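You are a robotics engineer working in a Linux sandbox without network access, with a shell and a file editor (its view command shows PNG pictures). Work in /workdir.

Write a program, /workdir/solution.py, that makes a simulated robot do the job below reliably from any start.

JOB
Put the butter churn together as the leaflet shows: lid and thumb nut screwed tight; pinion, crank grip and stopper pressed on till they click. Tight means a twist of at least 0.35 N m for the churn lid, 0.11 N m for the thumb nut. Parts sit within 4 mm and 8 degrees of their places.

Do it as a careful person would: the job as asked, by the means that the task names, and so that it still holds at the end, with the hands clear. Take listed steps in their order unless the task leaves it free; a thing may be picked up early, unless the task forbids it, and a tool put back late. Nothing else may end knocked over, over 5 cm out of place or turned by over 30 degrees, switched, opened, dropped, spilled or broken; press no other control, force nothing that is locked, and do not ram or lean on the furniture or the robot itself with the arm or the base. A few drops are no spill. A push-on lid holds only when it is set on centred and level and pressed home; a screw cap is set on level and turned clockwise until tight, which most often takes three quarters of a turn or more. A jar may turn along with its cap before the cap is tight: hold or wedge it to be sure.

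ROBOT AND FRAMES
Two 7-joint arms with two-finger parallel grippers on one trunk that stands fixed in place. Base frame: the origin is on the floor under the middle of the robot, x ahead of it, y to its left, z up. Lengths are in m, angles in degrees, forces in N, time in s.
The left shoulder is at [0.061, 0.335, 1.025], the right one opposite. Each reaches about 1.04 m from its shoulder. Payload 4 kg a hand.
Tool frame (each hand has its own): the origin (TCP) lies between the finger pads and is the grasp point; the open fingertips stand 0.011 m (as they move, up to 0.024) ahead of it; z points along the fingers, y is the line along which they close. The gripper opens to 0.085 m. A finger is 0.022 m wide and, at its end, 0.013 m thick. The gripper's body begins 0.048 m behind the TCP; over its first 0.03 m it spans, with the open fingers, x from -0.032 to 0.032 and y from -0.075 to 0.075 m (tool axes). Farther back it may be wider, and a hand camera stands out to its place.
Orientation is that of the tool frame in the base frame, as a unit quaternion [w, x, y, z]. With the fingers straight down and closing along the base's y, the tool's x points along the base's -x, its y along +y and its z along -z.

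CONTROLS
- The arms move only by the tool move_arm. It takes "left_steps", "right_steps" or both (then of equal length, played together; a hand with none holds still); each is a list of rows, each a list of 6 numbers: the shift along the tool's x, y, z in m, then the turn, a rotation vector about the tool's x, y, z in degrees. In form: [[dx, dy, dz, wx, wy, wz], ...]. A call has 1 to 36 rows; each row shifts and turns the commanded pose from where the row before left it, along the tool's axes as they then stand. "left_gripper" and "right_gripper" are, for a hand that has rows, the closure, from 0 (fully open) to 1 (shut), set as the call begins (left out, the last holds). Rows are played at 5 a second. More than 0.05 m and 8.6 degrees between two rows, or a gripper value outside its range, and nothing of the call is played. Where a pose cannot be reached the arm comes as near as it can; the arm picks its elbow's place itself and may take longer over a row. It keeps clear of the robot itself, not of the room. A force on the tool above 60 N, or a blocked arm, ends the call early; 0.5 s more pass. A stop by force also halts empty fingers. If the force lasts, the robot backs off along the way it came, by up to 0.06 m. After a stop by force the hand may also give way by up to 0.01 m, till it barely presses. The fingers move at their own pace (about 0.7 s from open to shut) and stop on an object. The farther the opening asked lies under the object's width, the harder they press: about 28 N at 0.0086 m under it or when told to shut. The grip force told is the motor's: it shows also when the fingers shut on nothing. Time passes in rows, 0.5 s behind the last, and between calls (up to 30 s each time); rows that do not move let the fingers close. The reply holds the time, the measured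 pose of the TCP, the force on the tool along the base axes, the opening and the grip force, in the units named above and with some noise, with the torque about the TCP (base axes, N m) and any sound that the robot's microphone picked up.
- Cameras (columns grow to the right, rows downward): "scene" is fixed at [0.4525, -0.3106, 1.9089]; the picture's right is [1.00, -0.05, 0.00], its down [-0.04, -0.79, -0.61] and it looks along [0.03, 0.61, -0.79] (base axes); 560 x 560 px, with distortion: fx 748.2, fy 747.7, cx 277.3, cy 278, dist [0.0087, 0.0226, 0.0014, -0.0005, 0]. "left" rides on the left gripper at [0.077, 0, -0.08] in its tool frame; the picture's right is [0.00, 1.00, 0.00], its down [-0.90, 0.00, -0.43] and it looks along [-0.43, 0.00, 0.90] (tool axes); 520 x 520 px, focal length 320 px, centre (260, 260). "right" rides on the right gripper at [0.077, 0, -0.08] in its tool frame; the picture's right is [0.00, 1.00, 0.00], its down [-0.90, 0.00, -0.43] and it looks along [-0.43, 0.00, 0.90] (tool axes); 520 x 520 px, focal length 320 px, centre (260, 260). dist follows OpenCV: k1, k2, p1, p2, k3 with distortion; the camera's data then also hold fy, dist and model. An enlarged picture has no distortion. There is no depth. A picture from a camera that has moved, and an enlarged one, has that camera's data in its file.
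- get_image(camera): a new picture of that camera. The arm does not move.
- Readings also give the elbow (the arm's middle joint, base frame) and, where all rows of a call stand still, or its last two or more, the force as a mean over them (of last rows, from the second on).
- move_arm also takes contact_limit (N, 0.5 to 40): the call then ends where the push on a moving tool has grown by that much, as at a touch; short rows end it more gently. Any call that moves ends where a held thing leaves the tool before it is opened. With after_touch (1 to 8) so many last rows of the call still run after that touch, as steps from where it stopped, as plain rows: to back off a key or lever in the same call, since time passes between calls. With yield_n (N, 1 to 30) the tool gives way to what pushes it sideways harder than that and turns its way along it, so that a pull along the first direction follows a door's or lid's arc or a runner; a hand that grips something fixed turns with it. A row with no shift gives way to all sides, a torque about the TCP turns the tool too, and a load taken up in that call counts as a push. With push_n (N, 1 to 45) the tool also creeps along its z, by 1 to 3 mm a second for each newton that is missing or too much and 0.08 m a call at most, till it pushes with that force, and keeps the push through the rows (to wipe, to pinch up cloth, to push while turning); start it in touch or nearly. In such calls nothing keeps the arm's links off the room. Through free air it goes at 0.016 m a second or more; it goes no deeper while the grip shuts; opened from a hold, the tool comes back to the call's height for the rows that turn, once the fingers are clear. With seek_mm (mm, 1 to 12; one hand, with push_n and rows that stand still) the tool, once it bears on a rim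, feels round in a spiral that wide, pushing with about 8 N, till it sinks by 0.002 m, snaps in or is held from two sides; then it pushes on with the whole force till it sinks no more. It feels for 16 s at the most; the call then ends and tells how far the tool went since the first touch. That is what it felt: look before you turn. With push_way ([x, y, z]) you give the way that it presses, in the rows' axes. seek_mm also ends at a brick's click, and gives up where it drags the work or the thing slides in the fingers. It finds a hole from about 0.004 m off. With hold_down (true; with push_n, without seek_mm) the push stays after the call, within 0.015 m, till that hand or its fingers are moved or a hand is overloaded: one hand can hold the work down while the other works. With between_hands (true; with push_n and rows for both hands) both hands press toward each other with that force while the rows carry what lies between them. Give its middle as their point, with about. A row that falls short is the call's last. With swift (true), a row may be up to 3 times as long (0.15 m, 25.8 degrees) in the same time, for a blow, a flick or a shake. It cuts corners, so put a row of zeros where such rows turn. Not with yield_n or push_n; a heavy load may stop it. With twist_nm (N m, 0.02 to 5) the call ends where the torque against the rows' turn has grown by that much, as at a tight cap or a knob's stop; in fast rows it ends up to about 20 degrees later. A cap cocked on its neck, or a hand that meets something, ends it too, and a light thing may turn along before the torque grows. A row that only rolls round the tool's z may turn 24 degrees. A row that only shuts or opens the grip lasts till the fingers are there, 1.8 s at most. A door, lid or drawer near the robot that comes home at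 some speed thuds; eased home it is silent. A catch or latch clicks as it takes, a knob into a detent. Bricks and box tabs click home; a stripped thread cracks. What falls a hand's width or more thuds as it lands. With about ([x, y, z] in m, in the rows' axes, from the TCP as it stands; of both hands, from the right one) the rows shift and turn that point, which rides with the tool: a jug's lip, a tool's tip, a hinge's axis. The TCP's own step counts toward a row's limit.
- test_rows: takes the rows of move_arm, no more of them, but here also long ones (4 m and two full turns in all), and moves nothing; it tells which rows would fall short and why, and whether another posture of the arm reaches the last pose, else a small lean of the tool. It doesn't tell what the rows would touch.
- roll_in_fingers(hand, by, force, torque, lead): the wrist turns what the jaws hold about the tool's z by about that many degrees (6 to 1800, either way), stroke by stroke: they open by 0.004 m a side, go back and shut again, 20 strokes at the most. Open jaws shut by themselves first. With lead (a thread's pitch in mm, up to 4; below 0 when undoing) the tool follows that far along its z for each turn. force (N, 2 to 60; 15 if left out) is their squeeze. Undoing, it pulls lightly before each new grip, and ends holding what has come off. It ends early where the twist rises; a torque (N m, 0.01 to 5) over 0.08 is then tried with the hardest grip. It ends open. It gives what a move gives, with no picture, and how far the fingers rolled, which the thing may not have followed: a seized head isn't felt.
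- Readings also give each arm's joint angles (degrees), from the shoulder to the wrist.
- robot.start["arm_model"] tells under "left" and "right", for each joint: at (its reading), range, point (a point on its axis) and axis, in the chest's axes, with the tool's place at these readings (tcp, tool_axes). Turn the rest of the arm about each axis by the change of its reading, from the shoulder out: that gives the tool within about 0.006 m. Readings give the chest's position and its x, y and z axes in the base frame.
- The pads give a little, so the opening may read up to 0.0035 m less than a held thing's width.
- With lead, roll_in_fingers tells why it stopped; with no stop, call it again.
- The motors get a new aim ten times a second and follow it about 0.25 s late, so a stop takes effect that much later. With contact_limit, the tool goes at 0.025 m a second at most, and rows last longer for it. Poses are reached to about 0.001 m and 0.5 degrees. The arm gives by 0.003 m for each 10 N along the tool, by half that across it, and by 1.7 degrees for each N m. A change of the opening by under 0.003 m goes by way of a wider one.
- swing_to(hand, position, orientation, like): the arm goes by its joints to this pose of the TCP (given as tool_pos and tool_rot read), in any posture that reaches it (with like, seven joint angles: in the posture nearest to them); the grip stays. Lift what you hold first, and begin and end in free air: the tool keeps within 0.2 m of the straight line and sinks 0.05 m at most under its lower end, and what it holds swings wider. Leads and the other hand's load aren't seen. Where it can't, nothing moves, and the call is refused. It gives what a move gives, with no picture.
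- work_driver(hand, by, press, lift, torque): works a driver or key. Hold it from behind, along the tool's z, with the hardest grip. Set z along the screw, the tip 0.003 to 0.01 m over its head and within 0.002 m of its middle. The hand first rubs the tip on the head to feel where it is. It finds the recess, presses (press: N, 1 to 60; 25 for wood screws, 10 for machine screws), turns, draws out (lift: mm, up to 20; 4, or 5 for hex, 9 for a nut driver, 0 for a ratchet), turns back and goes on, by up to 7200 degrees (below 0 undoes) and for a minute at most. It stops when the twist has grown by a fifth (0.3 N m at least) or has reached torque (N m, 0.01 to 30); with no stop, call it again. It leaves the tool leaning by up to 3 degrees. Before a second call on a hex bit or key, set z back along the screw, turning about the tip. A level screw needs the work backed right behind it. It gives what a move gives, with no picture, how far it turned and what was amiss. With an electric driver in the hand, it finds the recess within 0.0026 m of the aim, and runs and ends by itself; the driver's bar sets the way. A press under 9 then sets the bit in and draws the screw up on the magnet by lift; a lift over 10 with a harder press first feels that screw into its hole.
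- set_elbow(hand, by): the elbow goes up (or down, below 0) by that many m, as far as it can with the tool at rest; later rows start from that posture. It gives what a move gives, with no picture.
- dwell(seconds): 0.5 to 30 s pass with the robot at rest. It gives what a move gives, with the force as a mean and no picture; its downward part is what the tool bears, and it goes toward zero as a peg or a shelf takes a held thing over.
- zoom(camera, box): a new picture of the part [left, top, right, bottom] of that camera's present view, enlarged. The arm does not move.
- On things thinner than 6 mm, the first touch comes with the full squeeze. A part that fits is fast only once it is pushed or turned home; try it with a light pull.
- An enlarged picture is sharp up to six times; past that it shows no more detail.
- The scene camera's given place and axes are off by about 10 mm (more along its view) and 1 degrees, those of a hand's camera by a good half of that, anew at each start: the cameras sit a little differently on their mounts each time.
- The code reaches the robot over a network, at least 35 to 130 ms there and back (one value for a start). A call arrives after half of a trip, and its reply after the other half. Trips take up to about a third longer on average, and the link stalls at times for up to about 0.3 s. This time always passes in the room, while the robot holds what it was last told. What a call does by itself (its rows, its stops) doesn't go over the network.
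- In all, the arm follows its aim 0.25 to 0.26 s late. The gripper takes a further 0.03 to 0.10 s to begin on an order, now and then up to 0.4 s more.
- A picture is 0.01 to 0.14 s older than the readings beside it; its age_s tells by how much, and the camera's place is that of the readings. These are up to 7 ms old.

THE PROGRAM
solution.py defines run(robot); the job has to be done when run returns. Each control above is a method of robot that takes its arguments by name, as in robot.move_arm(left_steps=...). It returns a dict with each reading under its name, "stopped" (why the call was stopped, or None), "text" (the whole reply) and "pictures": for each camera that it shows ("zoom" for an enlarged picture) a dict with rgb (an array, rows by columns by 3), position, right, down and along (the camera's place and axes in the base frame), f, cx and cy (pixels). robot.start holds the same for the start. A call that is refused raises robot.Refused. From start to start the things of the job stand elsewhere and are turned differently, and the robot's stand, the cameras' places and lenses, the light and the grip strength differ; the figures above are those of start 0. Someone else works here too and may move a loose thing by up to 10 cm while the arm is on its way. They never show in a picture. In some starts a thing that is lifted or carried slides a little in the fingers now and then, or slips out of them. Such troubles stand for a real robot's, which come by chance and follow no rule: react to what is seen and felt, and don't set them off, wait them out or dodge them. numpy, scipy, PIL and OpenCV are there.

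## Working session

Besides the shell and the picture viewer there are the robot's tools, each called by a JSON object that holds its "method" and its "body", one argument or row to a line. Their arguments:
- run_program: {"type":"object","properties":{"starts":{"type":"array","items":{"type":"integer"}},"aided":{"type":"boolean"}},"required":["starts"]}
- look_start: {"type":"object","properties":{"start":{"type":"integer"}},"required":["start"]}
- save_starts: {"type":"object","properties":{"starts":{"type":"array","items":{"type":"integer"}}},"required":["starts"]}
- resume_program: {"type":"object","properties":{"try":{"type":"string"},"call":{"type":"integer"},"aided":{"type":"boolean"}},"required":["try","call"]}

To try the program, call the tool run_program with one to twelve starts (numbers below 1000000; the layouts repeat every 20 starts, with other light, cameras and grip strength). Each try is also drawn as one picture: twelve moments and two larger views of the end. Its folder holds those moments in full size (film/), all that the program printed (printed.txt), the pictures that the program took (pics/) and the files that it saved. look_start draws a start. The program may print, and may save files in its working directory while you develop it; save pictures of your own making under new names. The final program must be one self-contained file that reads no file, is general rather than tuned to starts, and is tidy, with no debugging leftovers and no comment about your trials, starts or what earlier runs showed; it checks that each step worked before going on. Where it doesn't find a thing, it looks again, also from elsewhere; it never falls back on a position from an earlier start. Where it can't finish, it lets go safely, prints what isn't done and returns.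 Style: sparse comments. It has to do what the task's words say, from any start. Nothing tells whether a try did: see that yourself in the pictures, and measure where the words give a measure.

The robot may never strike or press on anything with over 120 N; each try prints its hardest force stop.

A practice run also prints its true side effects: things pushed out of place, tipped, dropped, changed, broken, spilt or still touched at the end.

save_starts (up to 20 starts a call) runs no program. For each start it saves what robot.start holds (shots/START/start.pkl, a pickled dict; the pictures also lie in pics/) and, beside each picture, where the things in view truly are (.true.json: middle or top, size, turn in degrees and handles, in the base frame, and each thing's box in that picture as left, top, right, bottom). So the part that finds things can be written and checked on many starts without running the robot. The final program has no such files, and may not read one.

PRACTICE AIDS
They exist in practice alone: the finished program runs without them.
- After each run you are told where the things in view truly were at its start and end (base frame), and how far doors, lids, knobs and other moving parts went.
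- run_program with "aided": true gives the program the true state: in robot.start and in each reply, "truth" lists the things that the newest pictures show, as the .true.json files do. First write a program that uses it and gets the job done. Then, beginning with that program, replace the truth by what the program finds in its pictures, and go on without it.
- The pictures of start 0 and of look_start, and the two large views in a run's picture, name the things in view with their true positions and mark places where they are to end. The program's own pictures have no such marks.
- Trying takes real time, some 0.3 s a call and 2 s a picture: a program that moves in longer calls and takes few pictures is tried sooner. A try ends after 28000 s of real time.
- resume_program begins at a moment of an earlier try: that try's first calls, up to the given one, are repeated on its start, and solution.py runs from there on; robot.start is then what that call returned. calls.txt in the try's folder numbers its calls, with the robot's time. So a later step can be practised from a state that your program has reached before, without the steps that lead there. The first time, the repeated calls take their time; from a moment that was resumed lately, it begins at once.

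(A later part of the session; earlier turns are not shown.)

```bash
cd /workdir; ls -la dev runs; wc -l dev/*.py
```

```text
dev:
total 168
drwxr-xr-x 2 agent agent  4096 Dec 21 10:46 .
drwxr-xr-x 8 agent agent  4096 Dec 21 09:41 ..
-rw-r--r-- 1 agent agent  1831 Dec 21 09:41 a_geom.py
-rw-r--r-- 1 agent agent  3347 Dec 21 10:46 b2_parts.py
-rw-r--r-- 1 agent agent  5530 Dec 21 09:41 b_shapes.py
-rw-r--r-- 1 agent agent  7357 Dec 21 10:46 c_vision.py
-rw-r--r-- 1 agent agent  7928 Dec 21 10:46 d_hand.py
-rw-r--r-- 1 agent agent   756 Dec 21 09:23 e1.py
-rw-r--r-- 1 agent agent  1429 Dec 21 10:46 e10.py
-rw-r--r-- 1 agent agent  1946 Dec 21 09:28 e2.py
-rw-r--r-- 1 agent agent  1731 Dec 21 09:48 e3.py
-rw-r--r-- 1 agent agent   573 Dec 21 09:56 e4.py
-rw-r--r-- 1 agent agent   846 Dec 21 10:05 e5.py
-rw-r--r-- 1 agent agent   589 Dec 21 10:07 e6.py
-rw-r--r-- 1 agent agent   903 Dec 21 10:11 e7.py
-rw-r--r-- 1 agent agent   754 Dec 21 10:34 e8.py
-rw-r--r-- 1 agent agent   554 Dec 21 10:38 e9.py
-rw-r--r-- 1 agent agent 19092 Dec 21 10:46 f_job.py
-rw-r--r-- 1 agent agent 13461 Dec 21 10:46 f_job_old.py
-rw-r--r-- 1 agent agent  2831 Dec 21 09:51 geo.py
-rw-r--r-- 1 agent agent  3304 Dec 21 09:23 lib0.py
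-rwxr-xr-x 1 agent agent   639 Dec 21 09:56 mk.py
-rw-r--r-- 1 agent agent  2619 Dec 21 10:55 off.py
-rw-r--r-- 1 agent agent   952 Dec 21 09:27 ortho.py
-rwxr-xr-x 1 agent agent  1376 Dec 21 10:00 ov.py
-rw-r--r-- 1 agent agent   771 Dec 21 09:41 t1.py
-rw-r--r-- 1 agent agent  1607 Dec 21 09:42 t2.py
-rw-r--r-- 1 agent agent  2403 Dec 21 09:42 t3.py
-rw-r--r-- 1 agent agent   252 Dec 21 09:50 t4.py
-rw-r--r-- 1 agent agent  1808 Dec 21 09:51 t5.py
-rw-r--r-- 1 agent agent  4781 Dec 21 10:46 z_dev.py

runs:
total 96
drwxr-xr-x 24 agent agent 4096 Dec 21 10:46 .
drwxr-xr-x  8 agent agent 4096 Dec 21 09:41 ..
drwxr-xr-x  3 agent agent 4096 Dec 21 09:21 002_start1
drwxr-xr-x  4 agent agent 4096 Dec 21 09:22 003_start1
drwxr-xr-x  4 agent agent 4096 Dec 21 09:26 004_start0
drwxr-xr-x  4 agent agent 4096 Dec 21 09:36 005_start0
drwxr-xr-x  4 agent agent 4096 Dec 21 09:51 007_start2
drwxr-xr-x  4 agent agent 4096 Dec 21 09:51 008_start10
drwxr-xr-x  4 agent agent 4096 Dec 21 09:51 008_start12
drwxr-xr-x  4 agent agent 4096 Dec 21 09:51 008_start17
drwxr-xr-x  4 agent agent 4096 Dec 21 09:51 008_start4
drwxr-xr-x  4 agent agent 4096 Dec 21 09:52 008_start5
drwxr-xr-x  4 agent agent 4096 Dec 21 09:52 008_start7
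drwxr-xr-x  4 agent agent 4096 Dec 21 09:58 009_start2
drwxr-xr-x  4 agent agent 4096 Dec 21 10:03 010_start2
drwxr-xr-x  4 agent agent 4096 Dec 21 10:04 011_start2
drwxr-xr-x  4 agent agent 4096 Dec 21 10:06 012_start2
drwxr-xr-x  3 agent agent 4096 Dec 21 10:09 013_start2
drwxr-xr-x  4 agent agent 4096 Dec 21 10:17 014_start2
drwxr-xr-x  4 agent agent 4096 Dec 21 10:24 015_start2
drwxr-xr-x  4 agent agent 4096 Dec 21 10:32 016_start2
drwxr-xr-x  4 agent agent 4096 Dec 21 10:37 017_start2
drwxr-xr-x  4 agent agent 4096 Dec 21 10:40 018_start2
drwxr-xr-x  4 agent agent 4096 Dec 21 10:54 019_start2
   79 dev/a_geom.py
   54 dev/b2_parts.py
  123 dev/b_shapes.py
  153 dev/c_vision.py
  201 dev/d_hand.py
   17 dev/e1.py
   28 dev/e10.py
   33 dev/e2.py
   32 dev/e3.py
   11 dev/e4.py
   21 dev/e5.py
   11 dev/e6.py
   14 dev/e7.py
   12 dev/e8.py
   10 dev/e9.py
  419 dev/f_job.py
  305 dev/f_job_old.py
   29 dev/geo.py
   59 dev/lib0.py
   10 dev/mk.py
   43 dev/off.py
   18 dev/ortho.py
   23 dev/ov.py
   14 dev/t1.py
   29 dev/t2.py
   37 dev/t3.py
    6 dev/t4.py
   29 dev/t5.py
   78 dev/z_dev.py
 1898 total
```

```bash
cd /workdir; cat dev/mk.py; cat dev/a_geom.py dev/b_shapes.py dev/b2_parts.py
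```

```text
#!/usr/bin/env python3
# mk.py main.py [state.json]  -> solution.py ; mk.py final
import sys,os
os.chdir('/workdir/dev')
src=''.join(open(f).read() for f in ['a_geom.py','b_shapes.py','b2_parts.py','c_vision.py','c2_search.py','d_hand.py','f_job.py'] if os.path.exists(f))
if sys.argv[1]!='final':
    src+=open('z_dev.py').read()
    if len(sys.argv)>2: src+='STATE=json.loads(%r)\n'%open(os.path.join('/workdir',sys.argv[2])).read(); import json; print('call',json.load(open(os.path.join('/workdir',sys.argv[2])))['n'])
    src+=open(sys.argv[1]).read()
open('/workdir/solution.py','w').write(src.rstrip()+'\n'); compile(src,'s','exec')
"""Puts the butter churn together with the left hand, in the leaflet's order."""
import cv2
import numpy as np
from scipy.optimize import least_squares
from scipy.spatial.transform import Rotation

MM = 0.001
UP = np.array([0.0, 0.0, 1.0])


# ---------------------------------------------------------------- geometry

def turn(axis, degrees):
    return Rotation.from_rotvec(np.asarray(axis, float) * degrees, degrees=True).as_matrix()


def spin(degrees):
    return turn(UP, degrees)


def wrap(angle, period=360.0):
    return (angle + period / 2) % period - period / 2


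def unit(v):
    return v / np.linalg.norm(v, axis=-1, keepdims=True)


def bearing(v):
    return float(np.degrees(np.arctan2(v[1], v[0])))


def angle_between(a, b):
    return float(np.degrees(np.arccos(np.clip(unit(a) @ unit(b), -1, 1))))


class Pose:
    def __init__(self, p=(0, 0, 0), R=None):
        self.p = np.array(p, float)
        self.R = np.eye(3) if R is None else np.array(R, float)

    def __matmul__(self, other):
        return Pose(self.p + self.R @ other.p, self.R @ other.R)

    def __call__(self, points):
        return np.asarray(points) @ self.R.T + self.p

    def inv(self):
        return Pose(-self.R.T @ self.p, self.R.T)

    def shifted(self, d):
        return Pose(self.p + d, self.R)

    def raised(self, dz):
        return self.shifted(UP * dz)

    def at_height(self, z):
        return self.raised(z - self.p[2])

    def turned(self, R, pivot):
        return Pose(pivot + R @ (self.p - pivot), R @ self.R)

    @property
    def axis(self):
        return self.R[:, 2]

    @property
    def yaw(self):
        return bearing(self.R[:, 0])

    @property
    def tilt(self):
        return angle_between(self.axis, UP)


def small_move(v):
    return Pose(v[:3], Rotation.from_rotvec(v[3:]).as_matrix())


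# ------------------------------------------------------------------ shapes

def line_samples(a, b, gap):
    n = max(1, int(np.linalg.norm(b - a) / gap + 0.5))
    s = (np.arange(n)[:, None] + 0.5) / n
    return a + s * (b - a), np.tile(unit(b - a), (n, 1))


class Lathe:
    """A turned solid. Outline and bore are (radius, height) lists in mm, from the bottom up."""

    def __init__(self, outline, bore=(), at=(0, 0, 0), R=None, clear=False, smooth=False):
        self.outline = np.array(outline, float) * MM
        self.bore = np.array(bore, float).reshape(-1, 2) * MM
        self.pose = Pose(np.array(at) * MM, R)
        self.clear, self.smooth = clear, smooth

    def contains(self, P):
        r, z = np.hypot(P[..., 0], P[..., 1]), P[..., 2]
        hit = r < np.interp(z, self.outline[:, 1], self.outline[:, 0], 0, 0)
        if len(self.bore):
            hit &= r >= np.interp(z, self.bore[:, 1], self.bore[:, 0], 0, 0)
        return hit

    def rings(self, gap, profile):
        for r, z in profile:
            a = np.linspace(0, 2 * np.pi, max(10, int(2 * np.pi * r / gap)), endpoint=False)
            c, s = np.cos(a), np.sin(a)
            yield np.column_stack([r * c, r * s, z + 0 * a]), np.column_stack([-s, c, 0 * a])

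    def skin(self, gap):
        return np.vstack([p for p, _ in self.rings(gap, self.outline)])

    def edges(self, eye, gap):
        if not self.smooth:
            yield from self.rings(gap, np.vstack([self.outline, self.bore]))
        away = max(np.hypot(eye[0], eye[1]), 1e-6)
        for (r0, z0), (r1, z1) in zip(self.outline, self.outline[1:]):
            if z1 - z0 < 1e-4:
                continue
            cos = (r0 + (r1 - r0) / (z1 - z0) * (eye[2] - z0)) / away
            for side in (-1, 1) if abs(cos) < 1 else ():
                a = np.arctan2(eye[1], eye[0]) + side * np.arccos(cos)
                d = np.array([np.cos(a), np.sin(a), 0])
                yield line_samples(r0 * d + z0 * UP, r1 * d + z1 * UP, gap)


class Prism:
    """A star-shaped polygon in mm, drawn up between two heights."""

    def __init__(self, corners, z0, z1, at=(0, 0, 0), R=None, bore=0, upright_edges=True):
        self.corners = np.column_stack([np.array(corners, float) * MM, np.zeros(len(corners))])
        self.z, self.bore = (z0 * MM, z1 * MM), bore * MM
        self.pose = Pose(np.array(at) * MM, R)
        self.clear, self.upright_edges = False, upright_edges
        rim = np.vstack([np.linspace(a, b, 30, endpoint=False) for a, b in self.sides()])
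        angles = np.arctan2(rim[:, 1], rim[:, 0])
        self.radius = np.interp(np.linspace(-np.pi, np.pi, 1441), angles,
                                np.hypot(rim[:, 0], rim[:, 1]), period=2 * np.pi)

    def sides(self):
        return zip(self.corners, np.roll(self.corners, -1, axis=0))

    def contains(self, P):
        hit = (P[..., 2] > self.z[0]) & (P[..., 2] < self.z[1])
        x, y = P[hit][:, 0], P[hit][:, 1]
        r = np.hypot(x, y)
        hit[hit] = (r < self.radius[(np.arctan2(y, x) * 720 / np.pi + 720.5).astype(int)]) & (r >= self.bore)
        return hit

    def skin(self, gap):
        return np.vstack([self.corners + z * UP for z in self.z])

    def edges(self, eye, gap):
        for a, b in self.sides():
            for z in self.z:
                yield line_samples(a + z * UP, b + z * UP, gap)
            if self.upright_edges:
                yield line_samples(a + self.z[0] * UP, a + self.z[1] * UP, 2 * gap)


def box(length, width, z0, z1, at=(0, 0, 0), R=None):
    x, y = length / 2, width / 2
    return Prism([(x, y), (-x, y), (-x, -y), (x, -y)], z0, z1, at, R)


def cog(count, root, tip, foot, crest, z0, z1, bore=0):
    """A toothed disc; foot and crest are a tooth's widths as shares of the pitch."""
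    tooth = ((-foot, root), (-crest, tip), (crest, tip), (foot, root))
    polar = [(2 * np.pi * (k + share / 2) / count, r) for k in range(count) for share, r in tooth]
    return Prism([(r * np.cos(a), r * np.sin(a)) for a, r in polar], z0, z1, bore=bore, upright_edges=False)


class Shape:
    """Solids that make up one thing; it looks the same after a turn by `period` degrees (0: round)."""

    def __init__(self, solids, period=0):
        self.solids, self.period = solids, period
        self.skin = np.vstack([s.pose(s.skin(3 * MM)) for s in solids])
        self.middle = (self.skin.min(0) + self.skin.max(0)) / 2
        self.reach = np.linalg.norm(self.skin - self.middle, axis=1).max()
        self.height = self.skin[:, 2].max()

    def contains(self, P):
        hit = np.zeros(P.shape[:-1], bool)
        near = np.linalg.norm(P - self.middle, axis=-1) < self.reach
        Q = P[near]
        hit[near] = np.any([s.contains(s.pose.inv()(Q)) for s in self.solids if not s.clear], axis=0)
        return hit

    def hides(self, P, eye, start=0.7 * MM):
        length = min(np.linalg.norm(P - self.middle, axis=1).max() + self.reach, 0.25)
        steps = start + length * np.linspace(0, 1, 60) ** 1.7
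        return self.contains(P[:, None] + unit(eye - P)[:, None] * steps[:, None]).any(axis=1)

    def edges(self, eye, gap):
        """Points and directions of the edges that show from `eye`, in the shape's own frame."""
        found = [(s.pose(p), t @ s.pose.R.T) for s in self.solids for p, t in s.edges(s.pose.inv()(eye), gap)]
        P, T = (np.vstack(part) for part in zip(*found))
        shown = ~self.hides(P + unit(eye - P) * 0.3 * MM + 0.1 * MM * unit(P - self.middle), eye)
        return P[shown], T[shown]


class Part:
    """`width` lies between the pads, the fingertips reach down to `tips` at `along` its x (all mm)."""

    def __init__(self, shape, width, tips, along=0):
        self.shape, self.width = shape, width * MM
        self.hold = np.array([along, 0, tips]) * MM


SHAFT = Lathe([(2.6, 0), (3.9, 1.5), (3.9, 160.7), (2.7, 162)])
PARTS = {
    "dasher": Part(Shape([SHAFT] + [box(62, 5.8, z, z + 24, R=spin(a)) for z, a in
                                    ((26, 0), (26, 90), (58, 45), (58, 135))], 90), 8, 130),
    "lid": Part(Shape([
        Lathe([(50.1, 0), (50.1, 17.6), (15, 17.6), (15, 32.7)],
              [(47, 0), (46, 14), (8.1, 14), (8.1, 31.3), (9.4, 32.7)]),
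        Lathe([(12, 17.6), (12, 28.7)], [(7.4, 17.6), (7.4, 27.3), (8.7, 28.7)], at=(-33, 0, 0)),
        Lathe([(10.9, 17.6), (10.9, 41.5), (4, 41.5), (4, 84), (3, 85)], at=(36.5, 0, 0)),
        box(20, 21, 17.6, 32, at=(25, 0, 0))], 360), 30, 20.5),
    "bush": Part(Shape([Lathe([(7.1, 0), (8.6, 1.5), (8.6, 12), (13.4, 12), (13.4, 20)],
                              [(5.8, 0), (4.3, 1.5), (4.3, 20)])]), 26.8, 13),
    "pinion": Part(Shape([Lathe([(9.35, 0), (9.35, 18.1), (8, 20)], [(5.7, 0), (4.1, 1.6), (4.1, 12)]),
                          cog(10, 9.35, 11.1, 0.7, 0.24, 0, 8.1, bore=6)], 36), 18.7, 9.5),
    "gear": Part(Shape([Lathe([(11, 8), (11, 25)], [(4.3, 8), (4.3, 25)]),
                        cog(26, 24.7, 26.9, 0.79, 0.24, 0, 8, bore=4.3)], 360 / 26), 22, 11),
    "crank": Part(Shape([Lathe([(11, 0), (11, 12)], [(5.3, 0), (4.2, 1), (4.2, 12)]),
                         Lathe([(10.9, 0), (10.9, 12), (4, 12), (4, 30.4), (2.4, 32)], at=(60, 0, 0)),
                         box(44, 13.4, 0.4, 11.4, at=(30, 0, 0))], 360), 14, 2, along=25),
    "nut": Part(Shape([Lathe([(8.9, 0), (8.9, 8.9)], [(5.5, 0), (4, 1.5), (4, 8.9)]),
                       cog(12, 12.85, 13.8, 0.98, 0.22, 8.9, 22)], 30), 27.7, 10),
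    "grip": Part(Shape([Lathe([(9.5, 0), (9.5, 21.7), (13, 29.1), (13, 38.5), (7.9, 44)],
                              [(5.5, 0), (4.1, 1.5), (4.1, 20)])]), 26, 24),
    "stopper": Part(Shape([Lathe([(5.9, 0), (7.3, 1.5), (7.3, 10), (10.45, 10), (10.45, 26), (8.8, 28)])]), 21, 12),
}
SHAPES = {name: part.shape for name, part in PARTS.items()}
SHAPES["block"] = Shape([Lathe([(27.9, 0), (27.9, 7.6), (15.9, 7.6), (15.9, 28)], [(4.5, 8), (4.5, 28)])])
SHAPES["jar"] = Shape([
    Lathe([(12.8, 5), (12.8, 30.4)], [(4.2, 5), (4.2, 26.1), (8.1, 30.4)]),
    Lathe([(55.4, 72.4)], clear=True),
    Lathe([(44.8, 125)], [(40.8, 125)], clear=True),
    Lathe([(55.5, 3), (55.5, 92)], clear=True, smooth=True),
    Lathe([(7, 40), (7, 85)], at=(-102, 0, 0), clear=True, smooth=True)], 360)



ORDER = ("dasher", "lid", "bush", "pinion", "gear", "crank", "nut", "grip", "stopper")
PRESSED = ("pinion", "grip", "stopper")
DASHER_FOOT, BLOCK_FOOT, LID_LOOSE, LID_TIGHT = 6.5 * MM, 8 * MM, 118.5 * MM, 113 * MM
NUT_PITCH, NUT_TRAVEL = 1.25, 6.5 * MM
# What each part goes on, where it comes to rest in that thing's frame and how far it slides on (mm).
SEATS = {"bush": ("lid", (0, 0, 20.7), 35), "pinion": ("lid", (0, 0, 41), 15), "gear": ("lid", (36.5, 0, 41), 44),
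         "crank": ("lid", (36.5, 0, 66), 19), "nut": ("lid", (36.5, 0, 85), 0), "grip": ("crank", (60, 0, 12), 20),
         "stopper": ("lid", (-33, 0, 18.7), 10)}
```

```bash
cd /workdir; cat dev/c_vision.py dev/d_hand.py
```

```text
# ------------------------------------------------------------------ vision

class View:
    """A picture with its camera's pose, corrected by the mounting error `mount`."""

    def __init__(self, picture, mount=None):
        self.told = Pose(picture["position"], Rotation.from_matrix(
            np.column_stack([picture[k] for k in ("right", "down", "along")])).as_matrix())
        self.pose = self.told @ (mount or Pose())
        self.f, self.centre = picture["f"], np.array([picture["cx"], picture["cy"]]) - 0.5
        self.rgb = np.asarray(picture["rgb"], np.float32)
        self.size = np.array(self.rgb.shape[1::-1])
        self.tone = np.log(cv2.GaussianBlur(self.rgb, (0, 0), 0.9) + 25)
        self.screens, self.fields = [], {}

    def project(self, X):
        C = (np.asarray(X) - self.pose.p) @ self.pose.R
        return self.centre + self.f * C[..., :2] / np.maximum(C[..., 2:], 1e-3)

    def rays(self, U):
        U = (np.asarray(U, float) - self.centre) / self.f
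        return np.concatenate([U, np.ones_like(U[..., :1])], axis=-1) @ self.pose.R.T

    def on_plane(self, U, z):
        d = self.rays(U)
        return self.pose.p + d * (z - self.pose.p[2]) / d[..., 2:]

    def scale(self, X):
        return self.f / ((X - self.pose.p) @ self.pose.axis)

    def sample(self, image, U):
        flat = np.asarray(U, np.float32).reshape(-1, U.shape[-2], 2)
        out = cv2.remap(image, flat, None, cv2.INTER_LINEAR, borderMode=cv2.BORDER_REPLICATE)
        return out.reshape(U.shape[:-1] + image.shape[2:])

    def sees(self, X, margin=3):
        U = self.project(X)
        seen = ((U > margin) & (U < self.size - 1 - margin)).all(axis=1)
        for shape, pose in self.screens:
            back = pose.inv()
            seen &= ~shape.hides(back(X), back(self.pose.p))
        return seen

    def outline(self, shape, pose, gap):
        """The shape's edges as they should show: points in its frame, pixels and pixel normals."""
        P, T = shape.edges(pose.inv()(self.pose.p), gap)
        X = pose(P)
        U = self.project(X)
        along = self.project(pose(P + 1e-4 * T)) - U
        keep = self.sees(X) & (np.linalg.norm(along, axis=1) > 2e-5 * self.scale(X))
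        return P[keep], U[keep], unit(along[keep])[:, ::-1] * [1, -1]

    def contrast(self, U, N, span):
        """Edge strength along each normal, at whole pixels from -span to span."""
        steps = np.arange(-span - 1, span + 2)[:, None]
        line = U[:, None] + N[:, None] * steps
        side = N[:, None, ::-1] * [1.5, -1.5]
        tone = sum(self.sample(self.tone, line + k * side) for k in (-1, 0, 1)) / 3
        change = (tone[:, 2:] - tone[:, :-2]) / 2
        grey = change.mean(axis=2, keepdims=True)
        return np.sqrt(grey[..., 0] ** 2 + 2 * ((change - grey) ** 2).sum(axis=2))

    def edge_field(self, pitch):
        """Edge directions as doubled angles, their length the edge's weight, spread over `pitch` pixels."""
        pitch = max(1, round(pitch))
        if pitch not in self.fields:
            dx, dy = (cv2.Sobel(self.tone, cv2.CV_32F, *d) / 8 for d in ((1, 0), (0, 1)))
            dx, dy = (np.dstack([d.mean(axis=2), 1.4 * (d - d.mean(axis=2, keepdims=True))]) for d in (dx, dy))
            xx, yy, xy = (dx * dx).sum(axis=2), (dy * dy).sum(axis=2), (dx * dy).sum(axis=2)
            field = np.dstack([xx - yy, 2 * xy]) / (xx + yy + (1.5 * EDGE_CONTRAST) ** 2)[..., None]
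            self.fields[pitch] = cv2.GaussianBlur(field.astype(np.float32), (0, 0), 0.5 * pitch)
        return self.fields[pitch]

    def match(self, U, N, width):
        """For each edge point the offset to the likeliest edge near it, and that edge's weight."""
        span = int(2.5 * width) + 2
        g = self.contrast(U, N, span)
        offsets = np.arange(1 - span, span)
        peak = (g[:, 1:-1] >= g[:, :-2]) & (g[:, 1:-1] > g[:, 2:])
        strength = g[:, 1:-1] ** 2 / (g[:, 1:-1] ** 2 + EDGE_CONTRAST ** 2) * peak
        best = np.argmax(strength * g[:, 1:-1] ** 0.3 * np.exp(-0.5 * (offsets / width) ** 2), axis=1)
        i = np.arange(len(U))
        a, b, c = g[i, best], g[i, best + 1], g[i, best + 2]
        return offsets[best] + np.clip(0.5 * (c - a) / (2 * b - a - c + 1e-9), -0.5, 0.5), strength[i, best]


EDGE_CONTRAST = 0.015


class Fit:
    def __init__(self, pose, score, matches=()):
        self.pose, self.score, self.matches = pose, score, matches


def edge_gap(shape):
    return max(1.2 * MM, shape.reach / 25)


def refine(views, shape, pose, freedom, axes=None, widths=(1.5, 0.8, 0.4, 0.3), hinge=None):
    """Pull the shape's edges onto the pictures' edges.

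    `freedom` is how far it may be off along and about `axes` (mm, degrees); widths are in mm.
    """
    sigma = np.concatenate([np.multiply(freedom[:3], MM), np.radians(freedom[3:])])
    axes = np.eye(3) if axes is None else axes
    total, score, matches = np.zeros(6), 0.0, []
    for width in widths:
        pivot = pose(shape.middle if hinge is None else hinge)
        rows, gaps, weights, spreads, matches = [], [], [], [], []
        for view in views:
            P, U, N = view.outline(shape, pose, edge_gap(shape))
            if len(P) < 12:
                continue
            X = pose(P)
            spread = max(width * MM * view.scale(pivot), 1.2)
            offset, weight = view.match(U, N, spread)
            pull = np.column_stack([((view.project(X + 1e-5 * a) - U) * N).sum(axis=1) / 1e-5 for a in np.eye(3)])
            rows.append(np.hstack([pull @ axes, np.cross(X - pivot, pull) @ axes]) * sigma)
            gaps.append(offset)
            weights.append(weight)
            spreads.append(np.full(len(P), spread))
            matches.append((view, P, U + N * offset[:, None], N, weight))
        if not rows:
            return Fit(pose, 0.0)
        J, gap, weight, spread = np.vstack(rows), *map(np.concatenate, (gaps, weights, spreads))
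        step = np.zeros(6)
        for _ in range(6):
            w = weight / (1 + ((gap - J @ step) / (0.6 * spread)) ** 2) / (2 * spread) ** 2
            step = np.linalg.solve(J.T @ (J * w[:, None]) + np.eye(6), J.T @ (w * gap) - total)
        total += step
        move = step * sigma
        pose = pose.turned(Rotation.from_rotvec(axes @ move[3:]).as_matrix(), pivot).shifted(axes @ move[:3])
        score = float(np.mean(weight * np.exp(-0.5 * ((gap - J @ step) / (0.8 * spread)) ** 2)))
    return Fit(pose, score, matches)


def slide(view, shape, pose, reach, axes=None):
    """Try the shape's outline at every shift within `reach` along the first two `axes`."""
    axes = np.eye(3) if axes is None else axes
    P, U, N = view.outline(shape, pose, 1.6 * edge_gap(shape))
    if len(P) < 12:
        return Fit(pose, 0.0)
    middle = pose(shape.middle)
    pitch = max(0.5 * MM, 1 / view.scale(middle), reach / 25)
    ticks = np.arange(-int(reach / pitch), int(reach / pitch) + 1) * pitch
    shifts = np.dstack(np.meshgrid(ticks, ticks)).reshape(-1, 2) @ axes[:, :2].T
    pixels = view.project(pose(P)[None] + shifts[:, None])
    field = view.sample(view.edge_field(pitch * view.scale(middle)), pixels)
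    across = np.column_stack([N[:, 0] ** 2 - N[:, 1] ** 2, 2 * N[:, 0] * N[:, 1]])
    scores = (field * across).sum(axis=2).mean(axis=1)
    return Fit(pose.shifted(shifts[np.argmax(scores)]), float(scores.max()))


# -------------------------------------------------------------------- hand

FINGERS_DOWN = np.diag([-1.0, 1.0, -1.0])
CAMERA = Pose((0.077, 0, -0.08), turn((0, 1, 0), -25.4) @ spin(90))
PICTURE = 520
FOCAL = 320.0
WIDEST = 0.085
SHOULDER = np.array([0.061, 0.335, 1.025])
REACH = 0.715
STILL = [0.0] * 6


def pointing(yaw, lean=0.0):
    """Fingers down; `lean` tips them away from the camera's side."""
    return spin(yaw) @ FINGERS_DOWN @ turn((0, 1, 0), -lean)


def tip_reach(opening):
    """How far the fingertips stand ahead of the TCP."""
    return np.sqrt(0.057 ** 2 - (opening / 2 - 0.006) ** 2) - 0.033


def finger_shape(opening):
    half, tip = opening / 2 / MM, tip_reach(opening) / MM
    return Shape([box(64, 150, -100, -48)] + [
        box(length, thick, z0, z1, at=(0, side * (half + gap + thick / 2), 0))
        for side in (-1, 1) for length, thick, gap, z0, z1 in ((23, 18, -0.5, tip - 39, tip + 0.5),
                                                               (40, 45, 1, -50, tip - 36))])


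def hand_boxes(opening, load=None):
    """Opposite corners of boxes about the hand and the points `load`, drawn out backwards; tool frame."""
    half, tip = opening / 2, tip_reach(opening)
    boxes = [(-0.011, half, 0.011, half + 0.014, tip), (-0.011, -half - 0.014, 0.011, -half, tip),
             (-0.02, half, 0.02, half + 0.03, tip - 0.03), (-0.02, -half - 0.03, 0.02, -half, tip - 0.03),
             (-0.032, -0.075, 0.032, 0.075, -0.04), (-0.075, -0.025, 0.11, 0.025, -0.068),
             (-0.05, -0.05, 0.09, 0.05, -0.11)]
    if load is not None:
        boxes.append((*load.min(0)[:2], *load.max(0)))
    boxes = np.array(boxes)
    return np.column_stack([boxes[:, :2], np.full(len(boxes), -0.4)]), boxes[:, 2:]


def lowest(tool, boxes):
    low, high = boxes
    return tool.p[2] + np.minimum(low * tool.R[2], high * tool.R[2]).sum(axis=1).min()


def clearance(tool, boxes, points):
    low, high = boxes
    P = tool.inv()(points)[:, None]
    out = np.maximum(low - P, P - high)
    return float((np.linalg.norm(np.maximum(out, 0), axis=2) + np.minimum(out.max(axis=2), 0)).min(initial=1))


def backed(tool, rise):
    """The tool drawn back along its axis until it is that much higher."""
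    return tool.shifted(tool.axis * max(rise, 0) / tool.axis[2])


def stretch(tool):
    """How far the wrist would be from the shoulder."""
    return float(np.linalg.norm(tool.p - 0.31 * tool.axis - SHOULDER))


def wrist_turn(tool):
    """The hand's yaw against the arm's own bearing; the wrist's range is about -340 to 0."""
    return wrap(bearing(-tool.R[:, 0]) - bearing(tool.p - SHOULDER) + 170) - 170


def blend(a, b, share):
    """A pose between two, turning the way that the wrist can."""
    swing = wrist_turn(b) + bearing(b.p - SHOULDER) - wrist_turn(a) - bearing(a.p - SHOULDER)
    rest = Rotation.from_matrix((spin(swing) @ a.R).T @ b.R).as_rotvec()
    return Pose(a.p + share * (b.p - a.p), spin(share * swing) @ a.R @ Rotation.from_rotvec(share * rest).as_matrix())


def within_reach(tool):
    while stretch(tool) > REACH + 0.012:
        tool = tool.shifted(0.005 * unit((SHOULDER - tool.p) * [1, 1, 0]))
    return tool


class Trouble(Exception):
    """A step did not go as planned; it can be begun afresh."""


class Lost(Trouble):
    """What the hand held has left it."""


class GiveUp(Exception):
    """The job cannot be finished."""


class Hand:
    """One arm. Rows count from the commanded pose, so `aim` keeps an estimate of it."""

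    def __init__(self, robot, side):
        self.robot, self.side = robot, side
        self.reply = robot.start
        self.aim = self.pose
        self.mount = Pose()
        self.heard = ""

    def read(self, name):
        return self.reply[f"{self.side}_{name}"]

    @property
    def pose(self):
        w, x, y, z = self.read("tool_rot")
        return Pose(self.read("tool_pos"), Rotation.from_quat([x, y, z, w]).as_matrix())

    @property
    def opening(self):
        return self.read("opening")

    def note(self, reply):
        self.reply = reply
        self.heard += " " + str(reply.get("heard", ""))
        return reply["stopped"]

    def play(self, rows, opening=None, **options):
        if opening is not None:
            options[f"{self.side}_gripper"] = float(np.clip(1 - opening / WIDEST, 0, 1))
        for i in range(0, len(rows), 36):
            chunk = np.array(rows[i:i + 36], float)
            stopped = self.note(self.robot.move_arm(**{f"{self.side}_steps": chunk.tolist()}, **options))
            if chunk.any() or "push_n" in options:
                self.follow(chunk)
            if stopped and "left the tool" in stopped:
                raise Lost("it left the fingers")
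            if "out of reach" in self.reply["text"]:
                raise Trouble("out of reach")
            if stopped and not {"contact_limit", "twist_nm", "seek_mm"} & set(options):
                raise Trouble(stopped)
            if stopped:
                return stopped
        return None

    def follow(self, rows):
        for row in rows:
            self.aim = self.aim @ small_move(np.concatenate([row[:3], np.radians(row[3:])]))
        off = self.aim.inv() @ self.pose
        error = np.concatenate([off.p, Rotation.from_matrix(off.R).as_rotvec()])
        large = np.abs(error) > np.repeat([2 * MM, np.radians(1.2)], 3)
        self.aim = self.aim @ small_move(error * np.where(large, 1, 0.25))

    def rows(self, path, speed=0.03, rate=8.2):
        """Rows through the poses of `path`, each at most `speed` m and `rate` degrees."""
        rows, here = [], self.aim
        for goal in path:
            swing = Rotation.from_matrix(here.R.T @ goal.R).as_rotvec(degrees=True)
            shift = goal.p - here.p
            n = int(max(np.linalg.norm(shift) / speed, np.linalg.norm(swing) / rate)) + 1
            R = here.R
            for _ in range(n):
                rows.append(np.concatenate([R.T @ shift, swing]) / n)
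                R = R @ Rotation.from_rotvec(swing / n, degrees=True).as_matrix()
            here = goal
        return rows

    def go(self, *path, opening=None, speed=0.03, **options):
        rows = self.rows(path, speed)
        return self.play(rows[:-1] + [0.7 * rows[-1], 0.3 * rows[-1], STILL], opening, **options)

    def set_fingers(self, opening):
        self.play([STILL], opening)

    def press(self, force, rows=(STILL,) * 5, **options):
        return self.play(list(rows), push_n=float(force), push_way=(self.aim.R.T @ -UP).tolist(), **options)

    def clockwise(self, angle, pivot, rate):
        """Rows that turn the tool about the upright through `pivot`."""
        turns = np.linspace(0, angle, int(np.ceil(angle / rate)) + 1)[1:]
        return self.rows([self.aim.turned(spin(-a), pivot) for a in turns])

    def lift_elbow(self):
        self.note(self.robot.set_elbow(hand=self.side, by=0.15))
        self.aim = self.pose

    def shows(self, point):
        x, y, z = (self.pose @ CAMERA).inv()(point)
        u, v = FOCAL * x / z, FOCAL * y / z
        return z > 0 and abs(u) < 215 and -215 < v < (170 if abs(u) < 1000 * self.opening - 20 else 25)

    def look(self, point=None, size=None, box=None):
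        """A picture of `size` m about `point`, or of a box of the camera's view."""
        if box is None:
            camera = self.pose @ CAMERA @ self.mount
            x, y, z = camera.inv()(point)
            half = int(np.clip(FOCAL * size / z / 2, 43, PICTURE / 2))
            u, v = np.clip(PICTURE / 2 + FOCAL * np.array([x, y]) / z, half, PICTURE - half).astype(int)
            box = (u - half, v - half, u + half, v + half)
        reply = self.robot.zoom(camera=self.side, box=[int(b) for b in box])
        view = View(reply["pictures"]["zoom"], self.mount)
        view.tool = view.told @ CAMERA.inv()
        view.screens = [(finger_shape(self.opening), view.tool)]
        return view
```

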